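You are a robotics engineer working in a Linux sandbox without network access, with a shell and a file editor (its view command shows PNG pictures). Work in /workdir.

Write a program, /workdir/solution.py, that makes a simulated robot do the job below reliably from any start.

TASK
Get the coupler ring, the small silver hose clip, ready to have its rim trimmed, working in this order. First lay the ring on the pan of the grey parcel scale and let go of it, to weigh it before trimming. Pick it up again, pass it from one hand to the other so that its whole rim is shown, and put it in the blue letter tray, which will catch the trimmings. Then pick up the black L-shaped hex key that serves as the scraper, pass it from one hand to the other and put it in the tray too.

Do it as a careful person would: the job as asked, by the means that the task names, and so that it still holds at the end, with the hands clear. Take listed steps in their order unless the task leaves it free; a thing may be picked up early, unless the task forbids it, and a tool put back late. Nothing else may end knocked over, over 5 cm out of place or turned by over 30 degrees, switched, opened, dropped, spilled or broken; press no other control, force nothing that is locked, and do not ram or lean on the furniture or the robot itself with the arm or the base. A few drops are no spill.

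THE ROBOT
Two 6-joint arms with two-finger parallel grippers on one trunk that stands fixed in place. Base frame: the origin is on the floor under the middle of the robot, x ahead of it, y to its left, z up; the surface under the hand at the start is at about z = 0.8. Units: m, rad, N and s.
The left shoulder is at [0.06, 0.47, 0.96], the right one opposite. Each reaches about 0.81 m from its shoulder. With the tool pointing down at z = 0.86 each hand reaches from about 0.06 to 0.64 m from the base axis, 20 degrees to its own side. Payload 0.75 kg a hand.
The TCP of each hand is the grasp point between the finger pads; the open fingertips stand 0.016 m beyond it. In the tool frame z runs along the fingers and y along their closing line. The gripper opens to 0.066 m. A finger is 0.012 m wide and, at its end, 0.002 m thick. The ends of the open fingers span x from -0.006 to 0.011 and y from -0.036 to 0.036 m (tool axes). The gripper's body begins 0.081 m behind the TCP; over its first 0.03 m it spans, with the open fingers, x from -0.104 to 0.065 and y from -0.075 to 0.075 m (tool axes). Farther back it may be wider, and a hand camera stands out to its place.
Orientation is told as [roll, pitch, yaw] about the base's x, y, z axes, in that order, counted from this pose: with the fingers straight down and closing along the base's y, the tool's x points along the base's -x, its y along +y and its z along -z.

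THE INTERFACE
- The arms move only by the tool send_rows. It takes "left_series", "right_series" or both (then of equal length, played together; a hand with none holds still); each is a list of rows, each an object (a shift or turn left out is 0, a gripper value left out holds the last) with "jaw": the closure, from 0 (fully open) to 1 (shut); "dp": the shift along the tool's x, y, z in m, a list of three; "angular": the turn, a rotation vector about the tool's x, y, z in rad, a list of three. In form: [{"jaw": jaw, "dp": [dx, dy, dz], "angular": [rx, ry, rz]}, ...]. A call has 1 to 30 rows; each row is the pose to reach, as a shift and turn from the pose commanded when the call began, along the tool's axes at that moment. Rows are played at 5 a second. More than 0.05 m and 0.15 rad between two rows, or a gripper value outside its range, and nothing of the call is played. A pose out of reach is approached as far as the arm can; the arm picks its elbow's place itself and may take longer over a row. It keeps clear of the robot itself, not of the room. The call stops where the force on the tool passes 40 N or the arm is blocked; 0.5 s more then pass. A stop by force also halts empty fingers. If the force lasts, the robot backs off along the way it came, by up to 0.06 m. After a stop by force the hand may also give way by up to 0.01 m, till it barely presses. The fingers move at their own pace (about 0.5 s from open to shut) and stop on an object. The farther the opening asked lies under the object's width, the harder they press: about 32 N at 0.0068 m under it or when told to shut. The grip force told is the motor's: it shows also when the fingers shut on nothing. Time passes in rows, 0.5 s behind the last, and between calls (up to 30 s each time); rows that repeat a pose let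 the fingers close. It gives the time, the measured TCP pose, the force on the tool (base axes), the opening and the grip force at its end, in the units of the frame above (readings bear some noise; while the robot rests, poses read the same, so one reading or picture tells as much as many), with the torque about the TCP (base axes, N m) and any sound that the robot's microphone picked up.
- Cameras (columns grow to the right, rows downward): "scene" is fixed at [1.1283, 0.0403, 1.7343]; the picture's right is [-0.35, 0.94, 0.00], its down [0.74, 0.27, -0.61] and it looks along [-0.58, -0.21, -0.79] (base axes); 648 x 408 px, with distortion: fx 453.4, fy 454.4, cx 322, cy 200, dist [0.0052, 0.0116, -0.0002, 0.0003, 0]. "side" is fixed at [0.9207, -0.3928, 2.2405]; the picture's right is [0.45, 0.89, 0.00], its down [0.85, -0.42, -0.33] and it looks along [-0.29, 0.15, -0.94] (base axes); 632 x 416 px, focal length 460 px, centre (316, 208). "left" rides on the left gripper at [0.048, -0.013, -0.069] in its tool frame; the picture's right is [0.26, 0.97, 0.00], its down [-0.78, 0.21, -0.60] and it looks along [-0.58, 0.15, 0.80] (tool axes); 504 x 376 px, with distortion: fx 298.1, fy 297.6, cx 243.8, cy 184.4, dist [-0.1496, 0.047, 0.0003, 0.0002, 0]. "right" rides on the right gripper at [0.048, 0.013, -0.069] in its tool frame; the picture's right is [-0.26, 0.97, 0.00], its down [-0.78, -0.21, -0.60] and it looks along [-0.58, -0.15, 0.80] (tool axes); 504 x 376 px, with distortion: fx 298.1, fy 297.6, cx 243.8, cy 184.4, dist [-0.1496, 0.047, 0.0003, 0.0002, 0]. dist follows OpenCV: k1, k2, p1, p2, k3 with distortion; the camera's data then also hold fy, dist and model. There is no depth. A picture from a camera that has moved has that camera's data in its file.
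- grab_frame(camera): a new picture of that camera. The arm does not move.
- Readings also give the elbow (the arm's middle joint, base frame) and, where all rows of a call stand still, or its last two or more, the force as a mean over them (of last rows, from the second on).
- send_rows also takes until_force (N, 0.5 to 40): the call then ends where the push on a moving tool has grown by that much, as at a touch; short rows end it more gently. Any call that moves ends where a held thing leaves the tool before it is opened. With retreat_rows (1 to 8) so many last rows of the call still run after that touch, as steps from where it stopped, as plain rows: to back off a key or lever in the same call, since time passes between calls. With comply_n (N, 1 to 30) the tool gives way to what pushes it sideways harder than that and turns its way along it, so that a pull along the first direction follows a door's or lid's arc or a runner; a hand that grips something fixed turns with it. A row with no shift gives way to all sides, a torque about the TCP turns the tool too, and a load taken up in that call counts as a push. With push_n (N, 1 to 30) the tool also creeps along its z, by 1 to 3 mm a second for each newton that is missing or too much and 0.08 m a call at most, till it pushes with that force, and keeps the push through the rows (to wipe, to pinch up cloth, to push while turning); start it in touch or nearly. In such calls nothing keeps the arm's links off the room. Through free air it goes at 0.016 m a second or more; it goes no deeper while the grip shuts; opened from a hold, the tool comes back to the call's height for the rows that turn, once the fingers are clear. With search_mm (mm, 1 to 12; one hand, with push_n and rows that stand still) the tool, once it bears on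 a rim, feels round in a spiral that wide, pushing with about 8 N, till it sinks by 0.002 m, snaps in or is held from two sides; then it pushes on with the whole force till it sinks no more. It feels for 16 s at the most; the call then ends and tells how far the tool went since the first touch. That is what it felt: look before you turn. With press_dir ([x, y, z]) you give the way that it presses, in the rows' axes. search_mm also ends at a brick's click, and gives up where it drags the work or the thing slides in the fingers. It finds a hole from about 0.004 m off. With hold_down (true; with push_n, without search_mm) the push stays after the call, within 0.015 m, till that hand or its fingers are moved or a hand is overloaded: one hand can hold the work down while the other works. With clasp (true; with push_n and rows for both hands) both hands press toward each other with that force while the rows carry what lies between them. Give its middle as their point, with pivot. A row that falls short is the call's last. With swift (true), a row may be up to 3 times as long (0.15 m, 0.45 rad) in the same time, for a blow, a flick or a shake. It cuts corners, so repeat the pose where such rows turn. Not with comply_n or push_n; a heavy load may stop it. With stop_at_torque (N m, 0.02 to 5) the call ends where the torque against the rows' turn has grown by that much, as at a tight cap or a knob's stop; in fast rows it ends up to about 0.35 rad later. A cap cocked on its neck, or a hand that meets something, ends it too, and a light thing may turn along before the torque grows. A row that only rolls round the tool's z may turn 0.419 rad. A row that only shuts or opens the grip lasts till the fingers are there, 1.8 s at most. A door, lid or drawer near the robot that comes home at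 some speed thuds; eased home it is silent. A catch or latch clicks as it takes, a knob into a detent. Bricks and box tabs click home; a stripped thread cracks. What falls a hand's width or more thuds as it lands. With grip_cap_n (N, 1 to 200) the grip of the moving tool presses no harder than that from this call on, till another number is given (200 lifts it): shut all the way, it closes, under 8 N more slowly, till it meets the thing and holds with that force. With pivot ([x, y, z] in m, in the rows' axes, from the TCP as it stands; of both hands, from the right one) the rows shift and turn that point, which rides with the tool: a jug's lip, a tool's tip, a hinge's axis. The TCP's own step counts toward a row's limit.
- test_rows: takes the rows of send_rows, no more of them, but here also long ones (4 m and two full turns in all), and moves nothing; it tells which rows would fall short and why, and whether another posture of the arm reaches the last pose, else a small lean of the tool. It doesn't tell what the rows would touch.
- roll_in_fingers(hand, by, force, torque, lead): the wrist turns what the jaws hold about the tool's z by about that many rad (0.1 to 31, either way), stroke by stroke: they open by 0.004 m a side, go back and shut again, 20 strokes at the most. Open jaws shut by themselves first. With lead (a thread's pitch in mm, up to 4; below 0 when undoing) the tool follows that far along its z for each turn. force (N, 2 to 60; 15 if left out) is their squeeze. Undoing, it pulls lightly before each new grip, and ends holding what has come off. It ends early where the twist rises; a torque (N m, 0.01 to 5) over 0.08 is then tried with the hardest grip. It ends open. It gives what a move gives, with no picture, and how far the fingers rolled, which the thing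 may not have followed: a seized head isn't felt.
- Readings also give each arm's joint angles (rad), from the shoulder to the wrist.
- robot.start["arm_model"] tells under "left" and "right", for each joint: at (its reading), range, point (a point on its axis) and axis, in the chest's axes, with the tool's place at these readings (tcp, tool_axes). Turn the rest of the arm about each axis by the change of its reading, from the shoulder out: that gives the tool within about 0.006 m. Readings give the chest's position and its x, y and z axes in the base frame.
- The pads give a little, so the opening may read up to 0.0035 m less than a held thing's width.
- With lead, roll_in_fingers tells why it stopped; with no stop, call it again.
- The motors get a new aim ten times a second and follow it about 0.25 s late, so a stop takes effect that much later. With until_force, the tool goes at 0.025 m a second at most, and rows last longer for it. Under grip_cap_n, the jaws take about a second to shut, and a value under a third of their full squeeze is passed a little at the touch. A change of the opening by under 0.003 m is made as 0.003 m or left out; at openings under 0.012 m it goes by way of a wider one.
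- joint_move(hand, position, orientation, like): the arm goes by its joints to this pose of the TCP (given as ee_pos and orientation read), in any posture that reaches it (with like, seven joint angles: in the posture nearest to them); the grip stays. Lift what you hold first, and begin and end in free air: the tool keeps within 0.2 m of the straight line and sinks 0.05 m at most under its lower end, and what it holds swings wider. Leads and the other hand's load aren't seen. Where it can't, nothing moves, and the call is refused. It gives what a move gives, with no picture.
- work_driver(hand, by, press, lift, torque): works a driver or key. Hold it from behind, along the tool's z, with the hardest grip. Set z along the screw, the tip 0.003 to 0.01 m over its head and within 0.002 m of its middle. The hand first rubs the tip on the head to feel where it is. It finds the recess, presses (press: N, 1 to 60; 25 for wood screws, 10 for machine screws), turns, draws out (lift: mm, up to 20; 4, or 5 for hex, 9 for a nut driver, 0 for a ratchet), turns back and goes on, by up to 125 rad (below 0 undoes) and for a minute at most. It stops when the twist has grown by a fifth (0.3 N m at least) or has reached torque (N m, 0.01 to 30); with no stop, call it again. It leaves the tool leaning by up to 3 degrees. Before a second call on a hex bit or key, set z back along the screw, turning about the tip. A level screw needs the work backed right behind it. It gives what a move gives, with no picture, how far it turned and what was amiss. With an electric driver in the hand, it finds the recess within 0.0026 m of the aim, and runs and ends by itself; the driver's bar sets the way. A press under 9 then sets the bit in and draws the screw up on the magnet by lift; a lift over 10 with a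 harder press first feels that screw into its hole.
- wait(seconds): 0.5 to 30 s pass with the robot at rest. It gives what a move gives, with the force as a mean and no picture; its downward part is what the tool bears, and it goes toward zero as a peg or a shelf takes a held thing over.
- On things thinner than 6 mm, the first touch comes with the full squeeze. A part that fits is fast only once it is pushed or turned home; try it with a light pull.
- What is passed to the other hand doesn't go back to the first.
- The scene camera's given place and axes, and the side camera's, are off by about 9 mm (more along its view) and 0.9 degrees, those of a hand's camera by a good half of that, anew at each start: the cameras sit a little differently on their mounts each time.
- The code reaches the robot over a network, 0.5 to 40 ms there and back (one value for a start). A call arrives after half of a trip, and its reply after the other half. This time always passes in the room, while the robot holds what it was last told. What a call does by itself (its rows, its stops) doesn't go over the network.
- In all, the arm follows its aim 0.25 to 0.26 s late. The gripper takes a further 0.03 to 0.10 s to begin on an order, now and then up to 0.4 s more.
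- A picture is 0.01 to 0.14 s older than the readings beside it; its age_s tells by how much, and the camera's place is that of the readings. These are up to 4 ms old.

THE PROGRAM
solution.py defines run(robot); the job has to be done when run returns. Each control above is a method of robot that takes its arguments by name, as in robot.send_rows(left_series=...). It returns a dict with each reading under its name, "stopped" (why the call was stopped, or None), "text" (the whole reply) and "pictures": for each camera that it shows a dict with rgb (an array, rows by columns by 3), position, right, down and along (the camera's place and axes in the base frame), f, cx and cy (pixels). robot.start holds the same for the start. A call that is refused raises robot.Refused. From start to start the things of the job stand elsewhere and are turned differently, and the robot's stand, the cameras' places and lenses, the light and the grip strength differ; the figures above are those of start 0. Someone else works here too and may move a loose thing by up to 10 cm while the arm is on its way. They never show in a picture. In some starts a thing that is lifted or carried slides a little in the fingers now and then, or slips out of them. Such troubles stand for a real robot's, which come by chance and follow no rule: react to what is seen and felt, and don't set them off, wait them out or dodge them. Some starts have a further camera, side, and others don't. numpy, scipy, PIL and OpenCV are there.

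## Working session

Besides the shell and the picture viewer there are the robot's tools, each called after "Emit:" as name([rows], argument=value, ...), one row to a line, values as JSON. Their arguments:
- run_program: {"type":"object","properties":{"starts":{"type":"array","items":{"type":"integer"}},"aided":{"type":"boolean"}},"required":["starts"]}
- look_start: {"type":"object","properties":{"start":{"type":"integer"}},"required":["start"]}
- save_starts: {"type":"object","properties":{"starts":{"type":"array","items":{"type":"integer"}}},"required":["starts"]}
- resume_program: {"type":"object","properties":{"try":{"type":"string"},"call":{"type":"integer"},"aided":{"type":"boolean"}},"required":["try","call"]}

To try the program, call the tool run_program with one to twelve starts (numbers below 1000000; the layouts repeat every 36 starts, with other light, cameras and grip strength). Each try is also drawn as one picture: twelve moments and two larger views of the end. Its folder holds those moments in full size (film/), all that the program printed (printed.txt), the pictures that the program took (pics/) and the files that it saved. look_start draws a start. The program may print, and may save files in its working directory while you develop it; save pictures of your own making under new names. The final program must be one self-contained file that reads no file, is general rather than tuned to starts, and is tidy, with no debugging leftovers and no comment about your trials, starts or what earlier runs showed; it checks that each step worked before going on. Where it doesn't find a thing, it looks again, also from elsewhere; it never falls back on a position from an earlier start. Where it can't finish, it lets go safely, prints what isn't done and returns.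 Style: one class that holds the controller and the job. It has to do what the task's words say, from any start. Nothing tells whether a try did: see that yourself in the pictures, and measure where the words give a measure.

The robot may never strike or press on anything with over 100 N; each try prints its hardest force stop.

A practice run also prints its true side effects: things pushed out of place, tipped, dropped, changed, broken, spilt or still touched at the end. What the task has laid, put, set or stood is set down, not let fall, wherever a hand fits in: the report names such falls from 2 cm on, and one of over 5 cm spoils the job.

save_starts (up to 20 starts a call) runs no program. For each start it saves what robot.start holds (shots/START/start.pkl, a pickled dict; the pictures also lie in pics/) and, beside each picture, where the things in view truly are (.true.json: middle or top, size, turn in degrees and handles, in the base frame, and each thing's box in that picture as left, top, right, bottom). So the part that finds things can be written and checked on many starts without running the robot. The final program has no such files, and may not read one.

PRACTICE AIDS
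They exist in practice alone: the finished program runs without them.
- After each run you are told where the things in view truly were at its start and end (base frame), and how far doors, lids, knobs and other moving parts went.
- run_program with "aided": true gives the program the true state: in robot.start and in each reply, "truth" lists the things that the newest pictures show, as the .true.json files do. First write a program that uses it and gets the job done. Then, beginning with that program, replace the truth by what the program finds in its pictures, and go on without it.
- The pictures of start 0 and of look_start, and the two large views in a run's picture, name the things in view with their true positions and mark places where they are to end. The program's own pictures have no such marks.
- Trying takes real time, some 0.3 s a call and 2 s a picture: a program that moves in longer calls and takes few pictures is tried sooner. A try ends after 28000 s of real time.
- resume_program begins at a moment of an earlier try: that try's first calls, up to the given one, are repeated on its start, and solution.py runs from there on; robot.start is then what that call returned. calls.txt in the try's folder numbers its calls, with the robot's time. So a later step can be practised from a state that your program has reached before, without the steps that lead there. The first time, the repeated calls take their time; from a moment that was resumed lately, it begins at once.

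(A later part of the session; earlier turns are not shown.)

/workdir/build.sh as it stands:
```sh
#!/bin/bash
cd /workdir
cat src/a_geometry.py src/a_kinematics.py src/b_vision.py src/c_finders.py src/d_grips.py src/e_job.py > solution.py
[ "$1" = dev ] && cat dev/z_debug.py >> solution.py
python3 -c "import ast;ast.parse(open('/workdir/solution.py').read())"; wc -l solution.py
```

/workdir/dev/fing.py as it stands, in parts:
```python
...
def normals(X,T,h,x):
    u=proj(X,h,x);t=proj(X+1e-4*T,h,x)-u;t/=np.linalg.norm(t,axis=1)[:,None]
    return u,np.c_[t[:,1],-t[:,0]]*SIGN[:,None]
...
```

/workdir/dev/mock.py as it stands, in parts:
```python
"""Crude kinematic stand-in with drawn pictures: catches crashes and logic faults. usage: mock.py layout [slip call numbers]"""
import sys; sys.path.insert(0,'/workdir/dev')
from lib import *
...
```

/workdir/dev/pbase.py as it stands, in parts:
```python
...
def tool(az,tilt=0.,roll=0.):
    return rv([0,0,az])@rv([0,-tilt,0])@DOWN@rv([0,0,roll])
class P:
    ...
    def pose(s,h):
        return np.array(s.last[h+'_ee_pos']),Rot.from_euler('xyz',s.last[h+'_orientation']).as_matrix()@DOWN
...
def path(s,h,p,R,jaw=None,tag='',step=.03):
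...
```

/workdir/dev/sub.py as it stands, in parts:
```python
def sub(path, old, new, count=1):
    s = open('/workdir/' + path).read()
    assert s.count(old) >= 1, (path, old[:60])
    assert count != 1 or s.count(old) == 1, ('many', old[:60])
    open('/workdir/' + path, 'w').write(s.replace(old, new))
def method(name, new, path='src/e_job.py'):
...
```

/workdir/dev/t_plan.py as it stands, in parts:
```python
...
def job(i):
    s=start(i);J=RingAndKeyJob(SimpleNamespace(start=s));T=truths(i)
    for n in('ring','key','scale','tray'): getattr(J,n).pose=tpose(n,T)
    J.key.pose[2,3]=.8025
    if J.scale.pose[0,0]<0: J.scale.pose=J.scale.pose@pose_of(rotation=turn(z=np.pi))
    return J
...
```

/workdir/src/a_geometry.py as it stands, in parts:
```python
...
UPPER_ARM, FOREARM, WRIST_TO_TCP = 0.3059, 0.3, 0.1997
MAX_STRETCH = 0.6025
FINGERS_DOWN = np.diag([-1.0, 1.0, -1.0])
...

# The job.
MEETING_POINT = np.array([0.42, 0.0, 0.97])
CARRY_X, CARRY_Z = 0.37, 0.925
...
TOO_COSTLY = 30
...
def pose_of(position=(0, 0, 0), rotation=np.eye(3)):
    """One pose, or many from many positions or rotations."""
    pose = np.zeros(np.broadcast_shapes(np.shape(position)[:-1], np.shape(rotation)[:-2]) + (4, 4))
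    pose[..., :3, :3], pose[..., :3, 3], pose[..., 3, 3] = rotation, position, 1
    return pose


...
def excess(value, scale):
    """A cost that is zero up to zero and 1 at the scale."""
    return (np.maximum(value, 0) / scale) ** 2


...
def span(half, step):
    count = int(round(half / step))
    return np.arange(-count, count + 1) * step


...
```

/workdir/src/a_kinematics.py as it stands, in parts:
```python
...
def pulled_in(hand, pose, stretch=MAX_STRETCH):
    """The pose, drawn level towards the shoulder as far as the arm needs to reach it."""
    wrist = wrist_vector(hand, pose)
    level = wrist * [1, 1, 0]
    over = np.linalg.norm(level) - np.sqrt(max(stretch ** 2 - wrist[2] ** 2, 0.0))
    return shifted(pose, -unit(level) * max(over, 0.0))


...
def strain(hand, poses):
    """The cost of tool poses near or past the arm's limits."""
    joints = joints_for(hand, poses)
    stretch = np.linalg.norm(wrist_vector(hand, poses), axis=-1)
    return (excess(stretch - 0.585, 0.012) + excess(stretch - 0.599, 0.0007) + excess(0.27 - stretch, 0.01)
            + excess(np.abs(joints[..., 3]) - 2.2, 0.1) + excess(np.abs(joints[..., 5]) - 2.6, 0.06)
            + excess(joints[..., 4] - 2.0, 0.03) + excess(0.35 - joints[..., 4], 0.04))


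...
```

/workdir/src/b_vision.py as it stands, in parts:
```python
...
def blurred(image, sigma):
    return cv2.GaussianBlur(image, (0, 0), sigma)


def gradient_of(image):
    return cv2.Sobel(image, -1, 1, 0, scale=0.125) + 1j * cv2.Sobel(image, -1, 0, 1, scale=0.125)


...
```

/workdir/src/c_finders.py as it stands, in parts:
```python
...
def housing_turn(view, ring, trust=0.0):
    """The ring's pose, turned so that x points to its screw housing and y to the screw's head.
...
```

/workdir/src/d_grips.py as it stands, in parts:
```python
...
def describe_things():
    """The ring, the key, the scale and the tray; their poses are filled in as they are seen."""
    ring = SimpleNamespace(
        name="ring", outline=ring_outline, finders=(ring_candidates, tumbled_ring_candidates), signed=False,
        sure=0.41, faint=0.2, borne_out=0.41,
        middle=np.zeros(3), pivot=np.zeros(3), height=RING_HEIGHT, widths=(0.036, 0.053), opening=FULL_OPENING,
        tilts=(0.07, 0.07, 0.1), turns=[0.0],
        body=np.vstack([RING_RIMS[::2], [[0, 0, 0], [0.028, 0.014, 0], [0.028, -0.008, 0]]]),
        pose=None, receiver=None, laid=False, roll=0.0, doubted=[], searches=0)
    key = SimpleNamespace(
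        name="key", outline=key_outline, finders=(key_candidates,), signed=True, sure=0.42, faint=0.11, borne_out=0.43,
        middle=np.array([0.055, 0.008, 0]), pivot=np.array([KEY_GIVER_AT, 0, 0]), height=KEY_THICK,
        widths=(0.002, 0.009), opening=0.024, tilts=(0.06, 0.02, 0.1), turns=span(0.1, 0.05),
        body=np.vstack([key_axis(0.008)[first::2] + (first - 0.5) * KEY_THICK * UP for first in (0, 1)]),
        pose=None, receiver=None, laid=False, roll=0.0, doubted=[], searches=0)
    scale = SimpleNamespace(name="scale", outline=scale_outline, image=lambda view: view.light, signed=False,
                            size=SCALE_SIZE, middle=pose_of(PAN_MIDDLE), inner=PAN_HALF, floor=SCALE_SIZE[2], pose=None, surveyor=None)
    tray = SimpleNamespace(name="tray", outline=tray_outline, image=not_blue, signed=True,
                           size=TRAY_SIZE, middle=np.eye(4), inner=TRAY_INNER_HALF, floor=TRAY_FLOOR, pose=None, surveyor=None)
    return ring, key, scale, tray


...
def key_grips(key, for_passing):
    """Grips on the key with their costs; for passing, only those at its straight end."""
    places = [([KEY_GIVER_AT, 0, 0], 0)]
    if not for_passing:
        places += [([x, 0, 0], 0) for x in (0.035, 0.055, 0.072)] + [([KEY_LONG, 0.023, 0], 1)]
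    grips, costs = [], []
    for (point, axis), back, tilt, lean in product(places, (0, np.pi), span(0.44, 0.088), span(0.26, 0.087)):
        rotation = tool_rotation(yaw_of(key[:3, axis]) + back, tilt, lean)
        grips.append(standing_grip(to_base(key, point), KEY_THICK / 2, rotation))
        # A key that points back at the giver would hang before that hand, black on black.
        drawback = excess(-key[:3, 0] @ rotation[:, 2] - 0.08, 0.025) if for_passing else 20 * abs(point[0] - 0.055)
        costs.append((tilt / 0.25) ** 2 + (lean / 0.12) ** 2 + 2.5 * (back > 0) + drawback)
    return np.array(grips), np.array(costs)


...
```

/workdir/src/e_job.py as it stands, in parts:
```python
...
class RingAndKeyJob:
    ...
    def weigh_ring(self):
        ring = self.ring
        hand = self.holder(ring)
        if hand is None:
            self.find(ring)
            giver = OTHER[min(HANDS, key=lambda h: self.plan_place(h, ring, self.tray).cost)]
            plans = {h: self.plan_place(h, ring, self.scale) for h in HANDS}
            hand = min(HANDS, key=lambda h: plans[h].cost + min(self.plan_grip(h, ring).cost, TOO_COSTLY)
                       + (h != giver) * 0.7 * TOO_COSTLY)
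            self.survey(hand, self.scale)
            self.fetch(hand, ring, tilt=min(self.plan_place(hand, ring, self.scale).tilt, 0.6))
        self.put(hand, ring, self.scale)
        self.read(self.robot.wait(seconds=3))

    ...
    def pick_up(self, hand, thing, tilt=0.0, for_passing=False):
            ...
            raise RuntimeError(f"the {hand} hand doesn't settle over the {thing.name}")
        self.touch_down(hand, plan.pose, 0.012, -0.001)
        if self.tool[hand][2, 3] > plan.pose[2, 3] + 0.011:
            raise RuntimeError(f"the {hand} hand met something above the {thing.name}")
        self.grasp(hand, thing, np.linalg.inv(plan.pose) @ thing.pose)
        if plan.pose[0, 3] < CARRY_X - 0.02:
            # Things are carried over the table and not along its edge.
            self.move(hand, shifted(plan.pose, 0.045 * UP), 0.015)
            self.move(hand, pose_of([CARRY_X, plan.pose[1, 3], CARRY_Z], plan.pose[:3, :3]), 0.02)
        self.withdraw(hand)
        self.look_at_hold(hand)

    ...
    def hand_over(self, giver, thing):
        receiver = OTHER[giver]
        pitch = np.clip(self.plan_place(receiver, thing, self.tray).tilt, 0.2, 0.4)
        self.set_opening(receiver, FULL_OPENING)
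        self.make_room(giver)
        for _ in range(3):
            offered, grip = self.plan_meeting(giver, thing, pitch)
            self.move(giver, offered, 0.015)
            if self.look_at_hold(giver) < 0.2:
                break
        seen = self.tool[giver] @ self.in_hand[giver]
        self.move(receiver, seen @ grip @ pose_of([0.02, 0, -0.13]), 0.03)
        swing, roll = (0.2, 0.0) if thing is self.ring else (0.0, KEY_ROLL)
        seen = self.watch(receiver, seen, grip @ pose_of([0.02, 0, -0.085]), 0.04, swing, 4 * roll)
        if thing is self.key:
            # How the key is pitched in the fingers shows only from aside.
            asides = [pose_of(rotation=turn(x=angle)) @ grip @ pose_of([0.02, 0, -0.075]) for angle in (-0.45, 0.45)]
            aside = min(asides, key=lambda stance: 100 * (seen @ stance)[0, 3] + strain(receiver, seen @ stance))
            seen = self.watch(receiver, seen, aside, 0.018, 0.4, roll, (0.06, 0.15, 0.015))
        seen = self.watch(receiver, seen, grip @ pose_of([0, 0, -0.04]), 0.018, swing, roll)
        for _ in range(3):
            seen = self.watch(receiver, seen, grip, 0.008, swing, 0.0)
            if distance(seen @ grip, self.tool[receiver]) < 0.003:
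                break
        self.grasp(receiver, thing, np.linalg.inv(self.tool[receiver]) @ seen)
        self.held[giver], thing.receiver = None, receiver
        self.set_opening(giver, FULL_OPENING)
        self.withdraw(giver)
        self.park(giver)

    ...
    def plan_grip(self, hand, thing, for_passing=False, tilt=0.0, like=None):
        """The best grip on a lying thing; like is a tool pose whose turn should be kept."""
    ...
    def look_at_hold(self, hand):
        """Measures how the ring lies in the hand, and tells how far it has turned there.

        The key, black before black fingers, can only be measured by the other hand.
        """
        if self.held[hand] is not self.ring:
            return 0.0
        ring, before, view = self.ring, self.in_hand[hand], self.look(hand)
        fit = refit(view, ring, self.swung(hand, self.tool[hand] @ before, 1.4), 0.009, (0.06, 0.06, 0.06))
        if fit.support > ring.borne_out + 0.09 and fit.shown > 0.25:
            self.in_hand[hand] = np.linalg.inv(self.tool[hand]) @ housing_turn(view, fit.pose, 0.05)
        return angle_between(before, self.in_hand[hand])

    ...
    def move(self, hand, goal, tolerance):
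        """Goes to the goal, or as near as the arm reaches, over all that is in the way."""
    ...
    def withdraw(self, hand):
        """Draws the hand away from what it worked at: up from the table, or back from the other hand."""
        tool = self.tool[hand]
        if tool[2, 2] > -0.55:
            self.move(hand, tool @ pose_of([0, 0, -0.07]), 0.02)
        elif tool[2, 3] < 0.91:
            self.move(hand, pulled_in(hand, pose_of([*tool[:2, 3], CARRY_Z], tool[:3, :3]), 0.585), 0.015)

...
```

View /workdir/v/a.png

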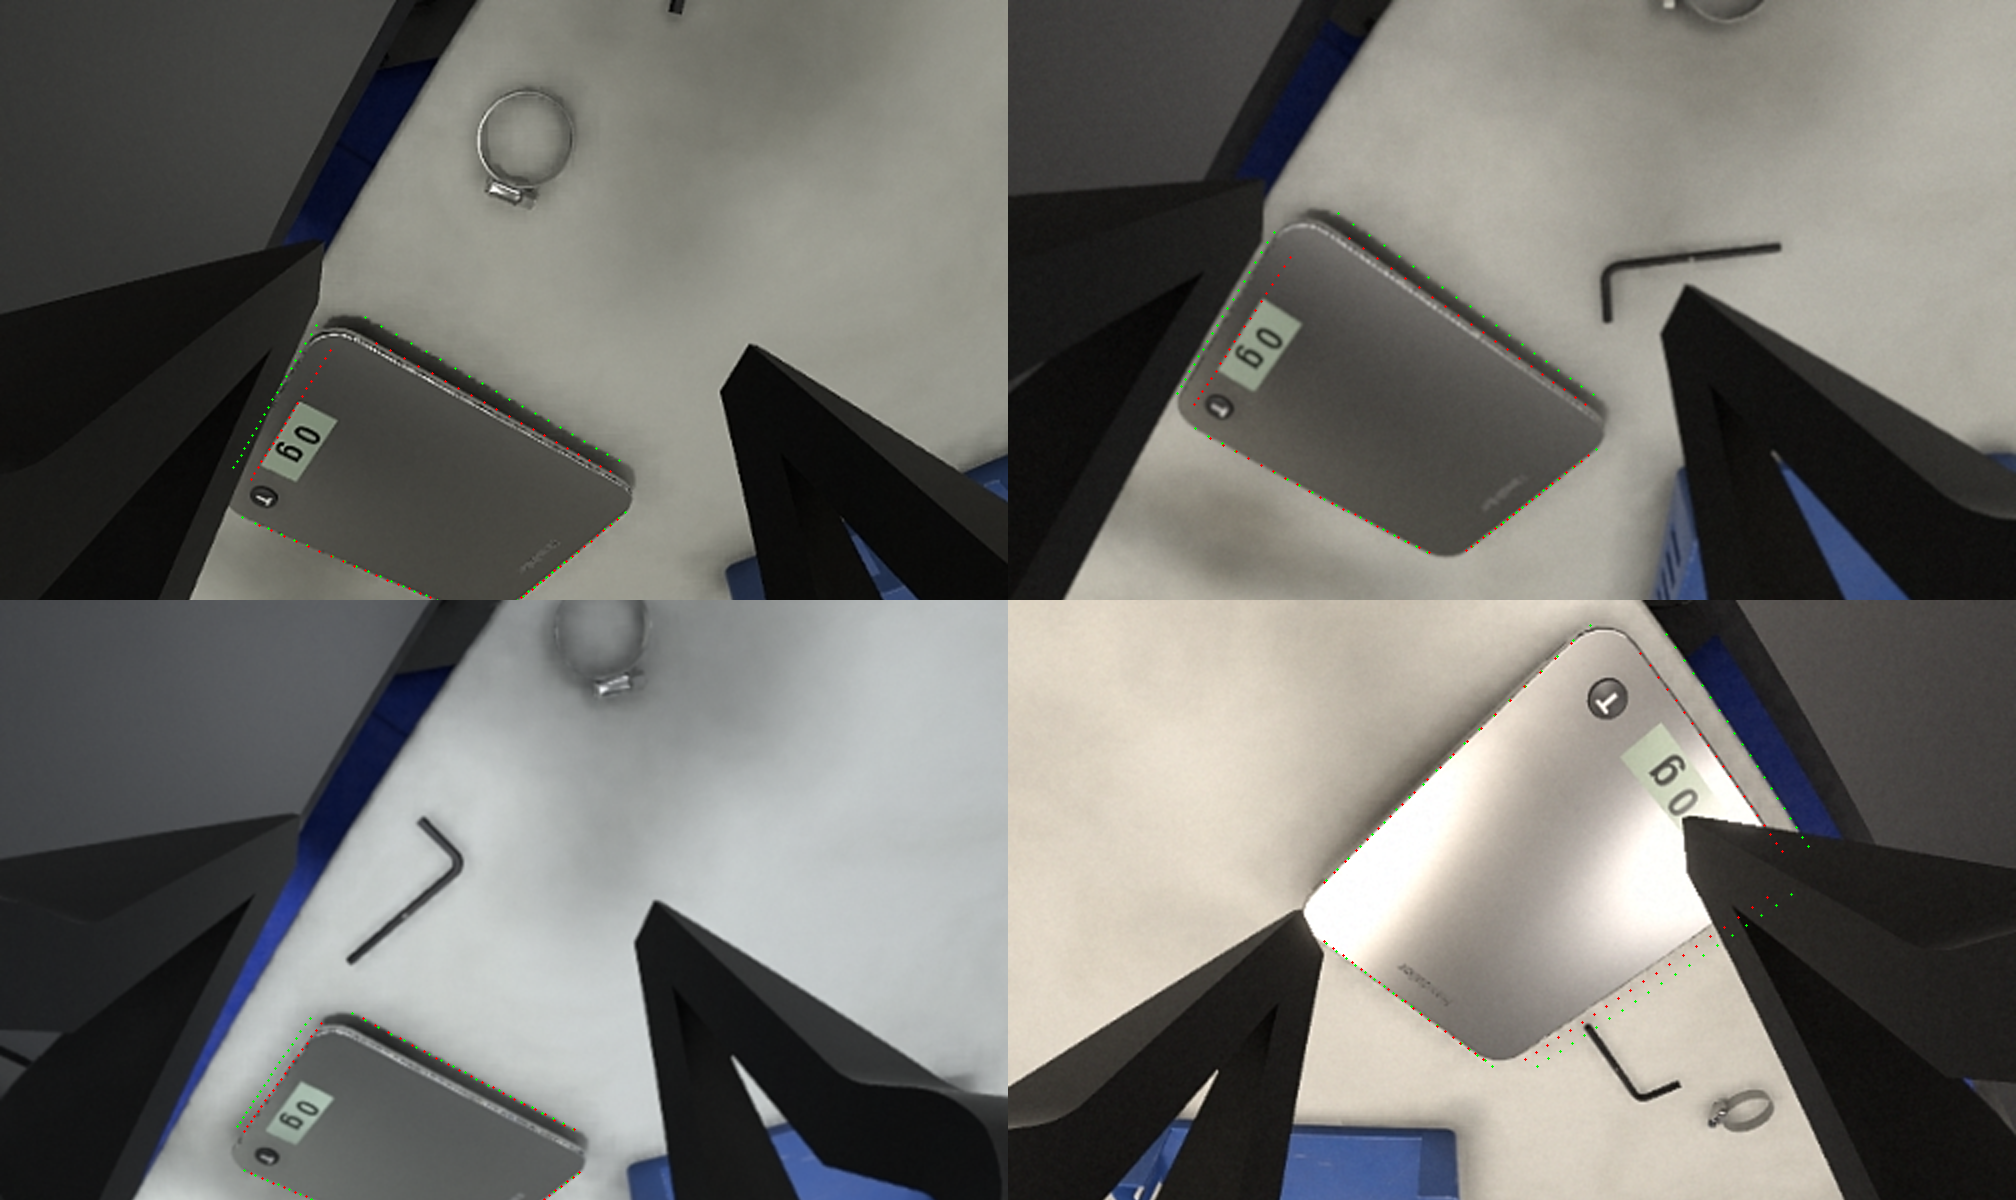

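```bash
cd /workdir; grep -n "signed\|, False)\|, True)" src/*.py | cut -c1-170; sed -n '/^def mask_fingers/,$p' src/b_vision.py; cat dev/sub.py
```

```text
src/b_vision.py:44:def edge_field(image, free, signed):
src/b_vision.py:47:    Unsigned, it has the doubled angle and answers to thin lines as well as to steps.
src/b_vision.py:51:    if not signed:
src/b_vision.py:54:    size = np.abs(field) if signed else np.sqrt(np.abs(field))
src/b_vision.py:57:    return field / contrast ** (1 if signed else 2) * cv2.erode(free, np.ones((5, 5)))
src/b_vision.py:189:def edge_match(field, pixels, normals, signed):
src/b_vision.py:190:    """How well an edge field agrees with outward normals: brighter outside if signed, else either way."""
src/b_vision.py:192:    return (sample(field, pixels) * np.conj(normals if signed else normals ** 2)).real
src/b_vision.py:195:def best_shift(view, outline, poses, shifts, signed, image=None):
src/b_vision.py:197:    field = edge_field(view.light if image is None else image, view.free, signed)
src/b_vision.py:205:        normals = (normals @ [1, 1j]) ** (1 if signed else 2)
src/b_vision.py:214:def fit_outline(view, outline, pose, spread, reaches, signed, image=None, expected=None):
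src/b_vision.py:219:    field = edge_field(view.light if image is None else image, view.free, signed)
src/b_vision.py:225:        match = edge_match(field, pixels[:, None] + steps[:, None] * normals[:, None], normals[:, None], signed)
src/b_vision.py:245:    match = edge_match(field, pixels[:, None] + span(1, 1)[:, None] * normals[:, None], normals[:, None], signed)
src/b_vision.py:272:    guess = best_shift(view, outline, [frame], grid(*[span(0.015, 0.001)] * 3), True)
src/c_finders.py:16:    field = edge_field(flat, seen, False)
src/c_finders.py:24:    field = edge_field(flat, seen, False)
src/c_finders.py:29:    return [(best_shift(view, ring_outline, shifted(np.array(stands), points[at]), shifts, False), crowd[at])
src/c_finders.py:45:    field = edge_field(view.light, view.free, False)
src/c_finders.py:53:        match = edge_match(field, pixels[:, None] + span(1, 1)[:, None] * normals[:, None], normals[:, None], False)
src/c_finders.py:118:        pose = best_shift(view, thing.outline, guess @ turns, shifts, thing.signed, image)
src/c_finders.py:119:        pose = fit_outline(view, thing.outline, pose, spread, (6, 3, 2), thing.signed, expected=guess).pose
src/c_finders.py:120:        fit = fit_outline(view, thing.outline, pose, spread, (), thing.signed, image)
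src/c_finders.py:130:    field = edge_field(flat, seen, box.signed)
src/c_finders.py:137:                  (unit(outside - on) @ [1j, 1]) ** (1 if box.signed else 2))
src/c_finders.py:149:    return max((fit_outline(view, box.outline, pose, spread, reaches, box.signed, image) for pose in poses),
src/d_grips.py:7:        name="ring", outline=ring_outline, finders=(ring_candidates, tumbled_ring_candidates), signed=False,
src/d_grips.py:14:        name="key", outline=key_outline, finders=(key_candidates,), signed=True, sure=0.42, faint=0.11, borne_out=0.43,
src/d_grips.py:19:    scale = SimpleNamespace(name="scale", outline=scale_outline, image=lambda view: view.light, signed=False,
src/d_grips.py:21:    tray = SimpleNamespace(name="tray", outline=tray_outline, image=not_blue, signed=True,
src/e_job.py:441:        stayed = fit_outline(scene, box.outline, box.in_scene, [0.002] * 3 + [0.01] * 3, (3, 2), box.signed, box.image(scene))
src/e_job.py:555:                fit = fit_outline(view, thing.outline, pose, spread, (4, 2, 2), thing.signed)
def mask_fingers(view, tool, opening):
    """Marks the hand's own fingers as not seen."""
    for side in (-1, 1):
        root, inner, tip, outer, back = finger_corners(side, opening)
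        steps = np.linspace(0, 1, 12)[:, None]
        border = np.vstack([inner + (root - inner) * 2.2 * steps[::-1], tip, outer + (back - outer) * 3 * steps])
        pixels = project(view, to_base(tool, border))
        height, width = view.free.shape
        polygon = np.int32(np.clip(np.vstack([pixels, [width / 2 + side * width, 2 * height]]), -4000, 4000))
        cv2.fillPoly(view.free, [polygon], 0.0)
        cv2.polylines(view.free, [polygon], True, 0.0, 5)


def camera_mount(picture, tool, opening):
    """The correction of a hand camera's pose that puts the fingers where the picture shows them."""
    view = make_view(picture)
    frame = pose_of(view.pose[:3, 3], tool[:3, :3])
    origin = to_local(tool, frame[:3, 3])

    def outline(eye):
        return tuple(part - origin for part in finger_outline(eye + origin, opening))

    guess = best_shift(view, outline, [frame], grid(*[span(0.015, 0.001)] * 3), True)
    fit = fit_outline(view, outline, guess, [0.005] * 3 + [0.006] * 3, (5, 3, 2, 2), True, expected=frame)
    fit.mount = np.linalg.inv(view.pose) @ frame @ np.linalg.inv(fit.pose) @ view.pose
    return fit

def sub(path, old, new, count=1):
    s = open('/workdir/' + path).read()
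    assert s.count(old) >= 1, (path, old[:60])
    assert count != 1 or s.count(old) == 1, ('many', old[:60])
    open('/workdir/' + path, 'w').write(s.replace(old, new))
def method(name, new, path='src/e_job.py'):
    import re
    s = open('/workdir/' + path).read()
    ind = '    ' if new.lstrip('\n').startswith('    ') else ''
    m = re.search(r'^%sdef %s\(.*?(?=^%s(def |# ----)|^def |\Z)' % (ind, name, ind), s, re.S | re.M)
    assert m, name
    body = new.strip('\n') + ('\n\n' if ind else '\n\n\n') if new.strip() else ''
    open('/workdir/' + path, 'w').write(s[:m.start()] + body + s[m.end():])
```

```bash
cd /workdir; cp -r src /tmp/src_bak_015; cat > /tmp/p.py <<'EOF'
import sys,re; sys.path.insert(0,'/workdir/dev')
from sub import *
V,C,G,J,A='src/b_vision.py','src/c_finders.py','src/d_grips.py','src/e_job.py','src/a_geometry.py'
method('edge_field','''
def edge_field(image, free, kind):
    """Edge normals as a complex image whose length tends to 1 where they stand out of the grain.

    For edges that may be darker on either side, it has the doubled angle and answers to thin lines too.
    """
    smooth = blurred(image, 0.7)
    field = gradient_of(smooth)
    if kind == SHARP_EDGE:
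        field *= np.clip(1 - np.abs(gradient_of(blurred(image, 4))) / (np.abs(field) + 1e-6), 0, 1)
    if kind != DARK_INSIDE:
        xx, xy, yy = (cv2.Sobel(smooth, -1, 2 - k, k, scale=0.25) for k in range(3))
        field = field ** 2 + 1.5 * (xx - yy + 2j * xy) * (xx + yy)
    size = np.abs(field) ** (1 / angle_factor(kind))
    grain = 2 * np.median(size[free > 0]) + 0.6 if free.any() else 1.0
    contrast = np.hypot(cv2.dilate(size, np.ones((3, 3))), grain)
    return field / contrast ** angle_factor(kind) * cv2.erode(free, np.ones((5, 5)))
''',V)
sub(V,'def edge_field(','def angle_factor(kind):\n    return 1 if kind == DARK_INSIDE else 2\n\n\ndef edge_field(')
sub(V,'"""How well an edge field agrees with outward normals: brighter outside if signed, else either way."""','"""How well an edge field agrees with an outline\'s outward normals."""')
sub(V,'np.conj(normals if signed else normals ** 2)','np.conj(normals ** angle_factor(kind))')
sub(V,'(1 if signed else 2)','angle_factor(kind)')
sub(V,'signed','kind',0)
sub(V,'* 3), True)','* 3), DARK_INSIDE)'); sub(V,'(5, 3, 2, 2), True,','(5, 3, 2, 2), DARK_INSIDE,')
sub(C,', False)',', SHARP_EDGE)',0)
sub(C,'(1 if box.signed else 2)','angle_factor(box.edges)')
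for f in (C,J): sub(f,'.signed','.edges',0)
sub(G,'tumbled_ring_candidates), signed=False','tumbled_ring_candidates), edges=SHARP_EDGE')
sub(G,'signed=False','edges=ANY_EDGE'); sub(G,'signed=True','edges=DARK_INSIDE',0)
sub(G,'sure=0.41, faint=0.2, borne_out=0.41','sure=0.39, faint=0.18, borne_out=0.38')
sub(A,'# The job.\n','# Kinds of outline in a picture; sharp edges leave out soft shadows.\nDARK_INSIDE, ANY_EDGE, SHARP_EDGE = range(3)\n\n# The job.\n')
sub(G,'span(0.44, 0.088), span(0.26, 0.087)','span(0.44, 0.088), span(0.087, 0.087)')
sub(G,'''    """Grips on the key with their costs; for passing, only those at its straight end."""''','''    """Grips on the key with their costs; for passing, only those at its straight end.

    The hand leans little to the side, or its upper finger would pass over the key.
    """''')
sub(J,'np.linalg.inv(self.tool[hand]) @ housing_turn(view, fit.pose, 0.05)','np.linalg.inv(self.tool[hand]) @ fit.pose')
sub(J,'''plans[h].cost + min(self.plan_grip(h, ring).cost, TOO_COSTLY)
                       + (h != giver) * 0.7 * TOO_COSTLY)''','''plans[h].cost + min(2 * self.plan_grip(h, ring).cost, TOO_COSTLY)
                       + (h != giver) * 0.4 * TOO_COSTLY)''')
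sub(J,'''            if self.look_at_hold(giver) < 0.2:
                break
''','''            if self.look_at_hold(giver) < 0.2:
                break
        else:
            raise RuntimeError(f"the {thing.name} keeps turning in the {giver} hand")
''')
sub(J,'''            self.move(hand, pose_of([CARRY_X, plan.pose[1, 3], CARRY_Z], plan.pose[:3, :3]), 0.02)
''','''            over_table = pose_of([CARRY_X, plan.pose[1, 3], CARRY_Z], plan.pose[:3, :3])
            self.move(hand, pulled_in(hand, over_table, EASY_STRETCH), 0.02)
''')
sub(J,'tool[:3, :3]), 0.585), 0.015)','tool[:3, :3]), EASY_STRETCH), 0.015)')
sub(A,'MAX_STRETCH = 0.6025','EASY_STRETCH, MAX_STRETCH = 0.585, 0.6025')
sub('src/a_kinematics.py','excess(stretch - 0.585, 0.012)','excess(stretch - EASY_STRETCH, 0.012)')
EOF
python3 /tmp/p.py; grep -n "signed" src/*.py dev/z_debug.py dev/mock.py; python3 dev/t_plan.py $(seq 0 17) > /tmp/pl1 & python3 dev/t_plan.py $(seq 18 35) > /tmp/pl2; wait; cat /tmp/pl1 /tmp/pl2
```

```text
0 R=r ring 0/0|0/0 pan 10/48|0/0 key 1/5|1/7 trayR 999/36|6/24 repick 8/50 ringT 6/24 trayK 11/16 7.3s
1 R=r ring 1/0|1/0 pan 1/16|0/0 key 0/0|117/21 trayR 4/20|1/12 repick 1/15 ringT 6/12 trayK 1/12 7.5s
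2 R=r ring 0/0|1/20 pan 8/48|0/0 key 1/11|0/0 trayR 999/36|4/20 repick 8/50 ringT 17/24 trayK 8/24 7.1s
3 R=r ring 0/nan|0/nan pan 6/44|0/0 key 0/0|0/0 trayR 241/36|6/24 repick 6/45 ringT 6/24 trayK 10/20 7.6s
4 R=r ring 0/0|6/30 pan 8/48|0/0 key 0/nan|0/nan trayR 215/36|7/24 repick 7/45 ringT 7/24 trayK 12/16 7.2s
5 R=r ring 4/0|5/5 pan 2/28|0/0 key 0/5|90/11 trayR 6/24|1/16 repick 2/30 ringT 17/8 trayK 7/16 7.3s
6 R=l ring 0/0|999/50 pan 0/0|0/0 key 0/0|6/25 trayR 7/24|999/36 repick 0/nan ringT 7/24 trayK 9/24 7.5s
7 R=l ring 0/0|999/50 pan 0/8|0/0 key 0/0|196/26 trayR 0/12|350/36 repick 0/nan ringT 1/12 trayK 0/12 7.9s
8 R=r ring 0/nan|7/40 pan 2/28|0/0 key 2/7|0/0 trayR 85/36|6/24 repick 3/30 ringT 6/24 trayK 14/24 7.9s
9 R=r ring 0/0|2/30 pan 3/32|0/0 key 0/0|195/26 trayR 31/32|1/12 repick 3/30 ringT 15/12 trayK 3/12 7.1s
10 R=r ring 0/0|2/25 pan 13/52|0/0 key 6/7|9/11 trayR 230/36|2/12 repick 9/50 ringT 8/12 trayK 2/12 7.5s
11 R=r ring 0/5|1/20 pan 9/48|0/0 key 0/0|0/0 trayR 208/36|2/12 repick 8/50 ringT 6/12 trayK 2/16 7.6s
12 R=r ring 0/0|3/30 pan 7/44|0/0 key 0/0|2/0 trayR 197/36|2/12 repick 6/45 ringT 13/12 trayK 2/16 7.1s
13 R=r ring 0/0|0/nan pan 221/52|0/0 key 151/21|0/0 trayR 999/36|0/12 ringT 7/24 trayK 1/16 7.3s
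14 R=l ring 0/0|999/50 pan 0/0|0/4 key 0/0|999/26 trayR 2/16|999/36 repick 0/5 ringT 3/16 trayK 2/16 7.2s
15 R=l ring 0/nan|1/15 pan 1/16|0/0 key 1/0|1/0 trayR 0/8|11/36 repick 0/nan ringT 7/12 trayK 0/12 7.1s
16 R=r ring 0/0|4/35 pan 4/36|0/0 key 3/7|0/0 trayR 187/36|1/8 repick 3/35 ringT 6/12 trayK 2/16 7.6s
17 R=r ring 0/0|5/40 pan 3/28|0/0 key 0/0|0/0 trayR 20/36|6/24 repick 3/30 ringT 6/24 trayK 17/36 8.0s
18 R=r ring 0/0|0/0 pan 8/48|0/0 key 0/0|2/7 trayR 376/36|7/20 repick 8/50 ringT 16/24 trayK 11/12 7.2s
19 R=l ring 1/10|1/15 pan 1/20|0/0 key 0/0|1/10 trayR 0/8|9/36 repick 0/0 ringT 3/12 trayK 0/8 7.8s
20 R=r ring 0/nan|1/20 pan 4/36|0/0 key 54/16|0/0 trayR 44/36|3/12 repick 4/40 ringT 6/12 trayK 5/16 7.6s
21 R=r ring 0/0|0/5 pan 6/44|0/0 key 2/nan|0/0 trayR 999/36|0/12 repick 6/45 ringT 8/24 trayK 1/16 7.9s
22 R=r ring 0/nan|0/0 pan 5/40|0/0 key 1/5|2/0 trayR 999/36|3/12 repick 5/40 ringT 6/12 trayK 4/16 7.3s
23 R=l ring 0/nan|6/45 pan 0/4|0/0 key 0/nan|999/26 trayR 2/16|232/36 repick 0/nan ringT 18/24 trayK 10/12 7.3s
24 R=l ring 4/20|6/20 pan 0/8|0/0 key 0/5|999/26 trayR 0/8|44/36 repick 0/nan ringT 4/12 trayK 0/8 7.5s
25 R=r ring 0/0|4/40 pan 6/44|0/0 key 57/16|0/0 trayR 499/36|1/8 repick 6/45 ringT 2/16 trayK 1/12 8.0s
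26 R=l ring 0/0|999/50 pan 0/0|0/0 key 7/7|228/26 trayR 7/24|33/36 repick 0/0 ringT 7/24 trayK 8/20 7.5s
27 R=r ring 0/nan|0/10 pan 4/40|0/0 key 0/0|0/0 trayR 181/36|0/8 repick 5/40 ringT 0/8 trayK 0/8 8.0s
28 R=r ring 0/0|0/0 pan 4/36|0/0 key 0/0|0/0 trayR 17/36|0/0 repick 4/40 ringT 1/12 trayK 0/8 8.0s
29 R=l ring 0/nan|8/30 pan 0/0|0/0 key 0/0|999/26 trayR 6/12|999/36 repick 0/0 ringT 8/20 trayK 9/24 8.0s
30 R=r ring 1/20|0/0 pan 9/48|0/0 key 0/0|2/0 trayR 95/36|6/12 repick 8/50 ringT 7/12 trayK 8/20 7.7s
31 R=r ring 0/nan|2/25 pan 2/24|0/0 key 0/nan|0/nan trayR 999/36|2/12 repick 2/25 ringT 7/12 trayK 4/12 7.3s
32 R=r ring 0/nan|999/50 pan 0/8|0/0 key 1/5|1/5 trayR 17/36|1/8 repick 0/10 ringT 7/12 trayK 1/12 6.7s
33 R=r ring 0/0|3/35 pan 3/32|0/0 key 0/0|124/21 trayR 999/36|4/16 repick 4/35 ringT 10/24 trayK 8/16 7.3s
34 R=r ring 0/0|7/45 pan 0/8|0/0 key 2/0|1/10 trayR 6/28|2/12 repick 0/10 ringT 14/12 trayK 3/12 7.5s
35 R=l ring 0/0|11/50 pan 0/8|0/0 key 0/0|0/10 trayR 0/0|75/36 repick 0/0 ringT 0/8 trayK 0/8 8.4s/workdir/dev/t_plan.py:13: RuntimeWarning: invalid value encountered in arccos
  f=lambda p:'%.0f/%.0f'%(min(p.cost,999),np.degrees(np.arccos(-p.pose[2,2])))
/workdir/dev/t_plan.py:13: RuntimeWarning: invalid value encountered in arccos
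  f=lambda p:'%.0f/%.0f'%(min(p.cost,999),np.degrees(np.arccos(-p.pose[2,2])))
```

```bash
cd /workdir; ./build.sh dev && python3 dev/names.py && python3 dev/mock.py 3 2>&1 | tail -8
```

```text
1579 solution.py
undefined set()
no such attr set() unused methods set()
unused set()
long lines 20
3 calls 185 ['ring laid by left on 0.818', 'ring passed', 'ring laid by right on 0.804', 'key passed', 'key laid by right on 0.804']
```

Emit:
run_program(starts=[26,27,28,29,30,31,32,33,34,35], aided=true)

```text
start 26: the program ran to its end; ended at 370 s after 260 calls; force stops 2, the hardest at 45 N; side effects: none; picture: runs/016_start26/film.png
truly, at the start (base frame, m): hose clip middle [0.303, 0.356, 0.806], turned -122.0 degrees; parcel scale pan top [0.343, -0.014, 0.818], turned -90.0 degrees; rack letter tray top [0.7, 0.117, 0.804], turned -10.0 degrees; hex key middle [0.238, 0.173, 0.802], turned -53.0 degrees; parcel scale tare button middle [0.239, -0.069, 0.819], slid to -0.0 (shut 0.0, open 0.002); parcel scale middle [0.325, -0.014, 0.809], turned -90.0 degrees
truly, at the end (base frame, m): hose clip middle [0.64, 0.169, 0.809], turned -131.0 degrees; parcel scale pan top [0.343, -0.014, 0.818], turned -90.0 degrees; rack letter tray top [0.7, 0.123, 0.804], turned -10.0 degrees; hex key middle [0.671, 0.227, 0.806], turned -25.0 degrees; parcel scale tare button middle [0.24, -0.069, 0.819], slid to -0.0 (shut 0.0, open 0.002)
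truly, parts that move: parcel scale tare button slides from 0 (shut) to 2 (open) mm: -0 at the start, -0 to -0 on the way, -0 at the end; main switch turns from 0 (shut) to 90 (open) degrees: 90 at the start, 90 to 90 on the way, 90 at the end; direction switch turns from 0 (shut) to 90 (open) degrees: 0 at the start, 0 to 0 on the way, 0 at the end; station start button slides from 0 (shut) to 4 (open) mm: -0 at the start, -0 to -0 on the way, -0 at the end; station stop button slides from 0 (shut) to 4 (open) mm: -0 at the start, -0 to -0 on the way, -0 at the end; station emergency stop slides from 0 (shut) to 7 (open) mm: 0 at the start, 0 to 0 on the way, 0 at the end
36 Trouble in weighing the ring: the ring slipped out of the left hand
196 Trouble in passing the key and putting it in the tray: the key slipped out of the right hand

start 27: the program ran to its end; ended at 269 s after 169 calls; force stops 4, the hardest at 40 N; side effects: none; picture: runs/016_start27/film.png
truly, at the start (base frame, m): hose clip middle [0.273, 0.092, 0.806], turned -129.0 degrees; parcel scale pan top [0.343, -0.212, 0.818], turned -90.0 degrees; rack letter tray top [0.647, -0.216, 0.804], turned 16.0 degrees; hex key middle [0.304, -0.015, 0.802], turned -55.0 degrees; parcel scale middle [0.325, -0.212, 0.809], turned -90.0 degrees; parcel scale tare button middle [0.239, -0.267, 0.819], slid to -0.0 (shut 0.0, open 0.002); letter tray middle [0.647, -0.216, 0.832], turned 16.0 degrees
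truly, at the end (base frame, m): hose clip middle [0.622, -0.195, 0.809], turned -110.0 degrees; parcel scale pan top [0.343, -0.212, 0.818], turned -90.0 degrees; rack letter tray top [0.656, -0.213, 0.804], turned 16.0 degrees; hex key middle [0.64, -0.313, 0.806], turned 79.0 degrees; parcel scale tare button middle [0.239, -0.267, 0.819], slid to -0.0 (shut 0.0, open 0.002); parcel scale middle [0.325, -0.212, 0.809], turned -90.0 degrees
truly, parts that move: parcel scale tare button slides from 0 (shut) to 2 (open) mm: -0 at the start, -0 to -0 on the way, -0 at the end; station emergency stop slides from 0 (shut) to 7 (open) mm: 0 at the start, 0 to 0 on the way, 0 at the end; station stop button slides from 0 (shut) to 4 (open) mm: -0 at the start, -0 to -0 on the way, -0 at the end

start 28: the program ran to its end; ended at 275 s after 176 calls; force stops 1, the hardest at 40 N; side effects: none; picture: runs/016_start28/film.png
truly, at the start (base frame, m): hose clip middle [0.231, 0.008, 0.806], turned -56.0 degrees; parcel scale pan top [0.343, -0.2, 0.818], turned -90.0 degrees; rack letter tray top [0.628, -0.14, 0.804], turned 163.0 degrees; hex key middle [0.341, 0.037, 0.802], turned 78.0 degrees; parcel scale middle [0.325, -0.2, 0.809], turned -90.0 degrees; parcel scale tare button middle [0.239, -0.255, 0.819], slid to -0.0 (shut 0.0, open 0.002); letter tray middle [0.628, -0.14, 0.832], turned 163.0 degrees
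truly, at the end (base frame, m): hose clip middle [0.602, -0.168, 0.809], turned -23.0 degrees; parcel scale pan top [0.343, -0.2, 0.818], turned -90.0 degrees; rack letter tray top [0.632, -0.145, 0.804], turned 163.0 degrees; hex key middle [0.63, -0.266, 0.806], turned -2.0 degrees; parcel scale tare button middle [0.239, -0.255, 0.819], slid to -0.0 (shut 0.0, open 0.002); parcel scale middle [0.325, -0.2, 0.809], turned -90.0 degrees
truly, parts that move: parcel scale tare button slides from 0 (shut) to 2 (open) mm: -0 at the start, -0 to -0 on the way, -0 at the end; station emergency stop slides from 0 (shut) to 7 (open) mm: 0 at the start, 0 to 0 on the way, 0 at the end; station stop button slides from 0 (shut) to 4 (open) mm: -0 at the start, -0 to -0 on the way, -0 at the end

start 29: the program ran to its end; ended at 371 s after 266 calls; force stops 0; side effects: none; picture: runs/016_start29/film.png
truly, at the start (base frame, m): hose clip middle [0.241, 0.189, 0.806], turned 109.0 degrees; parcel scale pan top [0.343, 0.002, 0.818], turned -90.0 degrees; rack letter tray top [0.729, 0.126, 0.804], turned 57.0 degrees; hex key middle [0.393, 0.286, 0.802], turned -102.0 degrees; parcel scale middle [0.325, 0.002, 0.809], turned -90.0 degrees; parcel scale tare button middle [0.239, -0.053, 0.819], slid to -0.0 (shut 0.0, open 0.002)
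truly, at the end (base frame, m): hose clip middle [0.672, 0.22, 0.809], turned -166.0 degrees; parcel scale pan top [0.344, 0.005, 0.818], turned -91.0 degrees; rack letter tray top [0.73, 0.133, 0.804], turned 57.0 degrees; hex key middle [0.639, 0.103, 0.806], turned -27.0 degrees; parcel scale tare button middle [0.239, -0.048, 0.819], slid to -0.0 (shut 0.0, open 0.002)
truly, parts that move: parcel scale tare button slides from 0 (shut) to 2 (open) mm: -0 at the start, -0 to -0 on the way, -0 at the end; direction switch turns from 0 (shut) to 90 (open) degrees: 0 at the start, 0 to 0 on the way, 0 at the end; main switch turns from 0 (shut) to 90 (open) degrees: 90 at the start, 90 to 90 on the way, 90 at the end; station start button slides from 0 (shut) to 4 (open) mm: -0 at the start, -0 to -0 on the way, -0 at the end; station stop button slides from 0 (shut) to 4 (open) mm: -0 at the start, -0 to -0 on the way, -0 at the end; station emergency stop slides from 0 (shut) to 7 (open) mm: 0 at the start, 0 to 0 on the way, 0 at the end
171 Trouble in passing the key and putting it in the tray: the key slipped out of the right hand
196 Trouble in passing the key and putting it in the tray: the key slipped out of the right hand

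start 30: the program ran to its end; ended at 366 s after 237 calls; force stops 0; side effects: none; picture: runs/016_start30/film.png
truly, at the start (base frame, m): hose clip middle [0.415, -0.07, 0.806], turned -104.0 degrees; parcel scale pan top [0.343, -0.266, 0.818], turned -90.0 degrees; rack letter tray top [0.695, -0.16, 0.804], turned -163.0 degrees; hex key middle [0.279, -0.089, 0.802], turned -115.0 degrees; parcel scale middle [0.325, -0.266, 0.809], turned -90.0 degrees; parcel scale tare button middle [0.239, -0.321, 0.819], slid to -0.0 (shut 0.0, open 0.002); letter tray middle [0.695, -0.16, 0.832], turned -163.0 degrees
truly, at the end (base frame, m): hose clip middle [0.617, -0.131, 0.81], turned 127.0 degrees; parcel scale pan top [0.343, -0.265, 0.818], turned -90.0 degrees; rack letter tray top [0.697, -0.155, 0.804], turned -163.0 degrees; hex key middle [0.681, -0.266, 0.806], turned 165.0 degrees; parcel scale tare button middle [0.239, -0.32, 0.819], slid to -0.0 (shut 0.0, open 0.002); parcel scale middle [0.325, -0.265, 0.809], turned -90.0 degrees
truly, parts that move: parcel scale tare button slides from 0 (shut) to 2 (open) mm: -0 at the start, -0 to -0 on the way, -0 at the end; station start button slides from 0 (shut) to 4 (open) mm: -0 at the start, -0 to -0 on the way, -0 at the end; direction switch turns from 0 (shut) to 90 (open) degrees: 0 at the start, 0 to 0 on the way, 0 at the end; main switch turns from 0 (shut) to 90 (open) degrees: 90 at the start, 90 to 90 on the way, 90 at the end; station stop button slides from 0 (shut) to 4 (open) mm: -0 at the start, -0 to -0 on the way, -0 at the end; station emergency stop slides from 0 (shut) to 7 (open) mm: 0 at the start, 0 to 0 on the way, 0 at the end
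18 Trouble in weighing the ring: the ring is no longer where it was
83 Trouble in passing the ring and putting it in the tray: the ring slipped out of the right hand

start 31: the program ran to its end; ended at 292 s after 175 calls; force stops 0; side effects: none; picture: runs/016_start31/film.png
truly, at the start (base frame, m): hose clip middle [0.351, 0.119, 0.806], turned 90.0 degrees; parcel scale pan top [0.343, -0.155, 0.818], turned -90.0 degrees; rack letter tray top [0.707, -0.132, 0.804], turned 135.0 degrees; hex key middle [0.28, -0.003, 0.802], turned -156.0 degrees; parcel scale tare button middle [0.239, -0.21, 0.819], slid to -0.0 (shut 0.0, open 0.002); parcel scale middle [0.325, -0.155, 0.809], turned -90.0 degrees
truly, at the end (base frame, m): hose clip middle [0.649, -0.241, 0.809], turned -71.0 degrees; parcel scale pan top [0.343, -0.155, 0.818], turned -90.0 degrees; rack letter tray top [0.709, -0.131, 0.804], turned 135.0 degrees; hex key middle [0.602, -0.158, 0.806], turned 50.0 degrees; parcel scale tare button middle [0.239, -0.21, 0.819], slid to -0.0 (shut 0.0, open 0.002); parcel scale middle [0.325, -0.155, 0.809], turned -90.0 degrees
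truly, parts that move: parcel scale tare button slides from 0 (shut) to 2 (open) mm: -0 at the start, -0 to -0 on the way, -0 at the end; station emergency stop slides from 0 (shut) to 7 (open) mm: 0 at the start, 0 to 0 on the way, 0 at the end; station stop button slides from 0 (shut) to 4 (open) mm: -0 at the start, -0 to -0 on the way, -0 at the end; station start button slides from 0 (shut) to 4 (open) mm: -0 at the start, -0 to -0 on the way, -0 at the end; direction switch turns from 0 (shut) to 90 (open) degrees: 0 at the start, 0 to 0 on the way, 0 at the end
16 Trouble in weighing the ring: the ring is no longer where it was

start 32: the program ran to its end; ended at 262 s after 171 calls; force stops 0; side effects: none; picture: runs/016_start32/film.png
truly, at the start (base frame, m): hose clip middle [0.443, 0.27, 0.806], turned 76.0 degrees; parcel scale pan top [0.343, -0.083, 0.818], turned -90.0 degrees; rack letter tray top [0.669, -0.093, 0.804], turned -94.0 degrees; hex key middle [0.262, 0.08, 0.802], turned -49.0 degrees; parcel scale middle [0.325, -0.083, 0.809], turned -90.0 degrees; parcel scale tare button middle [0.239, -0.138, 0.819], slid to -0.0 (shut 0.0, open 0.002)
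truly, at the end (base frame, m): hose clip middle [0.56, -0.09, 0.809], turned -53.0 degrees; parcel scale pan top [0.343, -0.083, 0.818], turned -90.0 degrees; rack letter tray top [0.672, -0.092, 0.804], turned -94.0 degrees; hex key middle [0.596, -0.175, 0.806], turned 11.0 degrees; parcel scale tare button middle [0.239, -0.138, 0.819], slid to -0.0 (shut 0.0, open 0.002); parcel scale middle [0.325, -0.083, 0.809], turned -90.0 degrees
truly, parts that move: parcel scale tare button slides from 0 (shut) to 2 (open) mm: -0 at the start, -0 to -0 on the way, -0 at the end; station emergency stop slides from 0 (shut) to 7 (open) mm: 0 at the start, 0 to 0 on the way, 0 at the end

start 33: the program ran to its end; ended at 284 s after 177 calls; force stops 0; side effects: none; picture: runs/016_start33/film.png
truly, at the start (base frame, m): hose clip middle [0.299, 0.187, 0.806], turned 0.0 degrees; parcel scale pan top [0.343, -0.189, 0.818], turned -90.0 degrees; rack letter tray top [0.725, -0.11, 0.804], turned 148.0 degrees; hex key middle [0.443, 0.044, 0.802], turned -146.0 degrees; parcel scale middle [0.325, -0.189, 0.809], turned -90.0 degrees; parcel scale tare button middle [0.239, -0.244, 0.819], slid to -0.0 (shut 0.0, open 0.002)
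truly, at the end (base frame, m): hose clip middle [0.658, -0.218, 0.809], turned 151.0 degrees; parcel scale pan top [0.342, -0.188, 0.818], turned -90.0 degrees; rack letter tray top [0.722, -0.118, 0.804], turned 149.0 degrees; hex key middle [0.631, -0.17, 0.806], turned 63.0 degrees; parcel scale tare button middle [0.238, -0.244, 0.819], slid to -0.0 (shut 0.0, open 0.002); parcel scale middle [0.324, -0.188, 0.809], turned -90.0 degrees
truly, parts that move: parcel scale tare button slides from 0 (shut) to 2 (open) mm: -0 at the start, -0 to -0 on the way, -0 at the end; station emergency stop slides from 0 (shut) to 7 (open) mm: 0 at the start, 0 to 0 on the way, 0 at the end; station stop button slides from 0 (shut) to 4 (open) mm: -0 at the start, -0 to -0 on the way, -0 at the end; station start button slides from 0 (shut) to 4 (open) mm: -0 at the start, -0 to -0 on the way, -0 at the end; direction switch turns from 0 (shut) to 90 (open) degrees: 0 at the start, 0 to 0 on the way, 0 at the end; main switch turns from 0 (shut) to 90 (open) degrees: 90 at the start, 90 to 90 on the way, 90 at the end

start 34: the program ran to its end; ended at 296 s after 190 calls; force stops 0; side effects: none; picture: runs/016_start34/film.png
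truly, at the start (base frame, m): hose clip middle [0.332, 0.212, 0.806], turned -59.0 degrees; parcel scale pan top [0.343, -0.074, 0.818], turned -90.0 degrees; rack letter tray top [0.645, -0.03, 0.804], turned 150.0 degrees; hex key middle [0.309, 0.096, 0.802], turned 112.0 degrees; parcel scale tare button middle [0.239, -0.129, 0.819], slid to -0.0 (shut 0.0, open 0.002); parcel scale middle [0.325, -0.074, 0.809], turned -90.0 degrees
truly, at the end (base frame, m): hose clip middle [0.599, -0.144, 0.809], turned 124.0 degrees; parcel scale pan top [0.343, -0.074, 0.818], turned -90.0 degrees; rack letter tray top [0.649, -0.034, 0.804], turned 150.0 degrees; hex key middle [0.557, -0.087, 0.806], turned 54.0 degrees; parcel scale tare button middle [0.239, -0.129, 0.819], slid to -0.0 (shut 0.0, open 0.002); parcel scale middle [0.325, -0.074, 0.809], turned -90.0 degrees
truly, parts that move: parcel scale tare button slides from 0 (shut) to 2 (open) mm: -0 at the start, -0 to -0 on the way, -0 at the end; station emergency stop slides from 0 (shut) to 7 (open) mm: 0 at the start, 0 to 0 on the way, 0 at the end

start 35: the program ran to its end; ended at 285 s after 171 calls; force stops 0; side effects: none; picture: runs/016_start35/film.png
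truly, at the start (base frame, m): hose clip middle [0.33, 0.237, 0.806], turned 160.0 degrees; parcel scale pan top [0.36, -0.07, 0.818], turned -90.0 degrees; rack letter tray top [0.651, 0.18, 0.804], turned 83.0 degrees; hex key middle [0.307, 0.115, 0.802], turned 81.0 degrees; parcel scale middle [0.342, -0.07, 0.809], turned -90.0 degrees; parcel scale tare button middle [0.256, -0.125, 0.819], slid to -0.0 (shut 0.0, open 0.002)
truly, at the end (base frame, m): hose clip middle [0.575, 0.135, 0.809], turned -17.0 degrees; parcel scale pan top [0.36, -0.071, 0.818], turned -90.0 degrees; rack letter tray top [0.66, 0.179, 0.804], turned 83.0 degrees; hex key middle [0.585, 0.211, 0.806], turned -29.0 degrees; parcel scale tare button middle [0.256, -0.126, 0.819], slid to -0.0 (shut 0.0, open 0.002); parcel scale middle [0.342, -0.071, 0.809], turned -90.0 degrees
truly, parts that move: parcel scale tare button slides from 0 (shut) to 2 (open) mm: -0 at the start, -0 to -0 on the way, -0 at the end; direction switch turns from 0 (shut) to 90 (open) degrees: 0 at the start, 0 to 0 on the way, 0 at the end; station start button slides from 0 (shut) to 4 (open) mm: -0 at the start, -0 to -0 on the way, -0 at the end
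```

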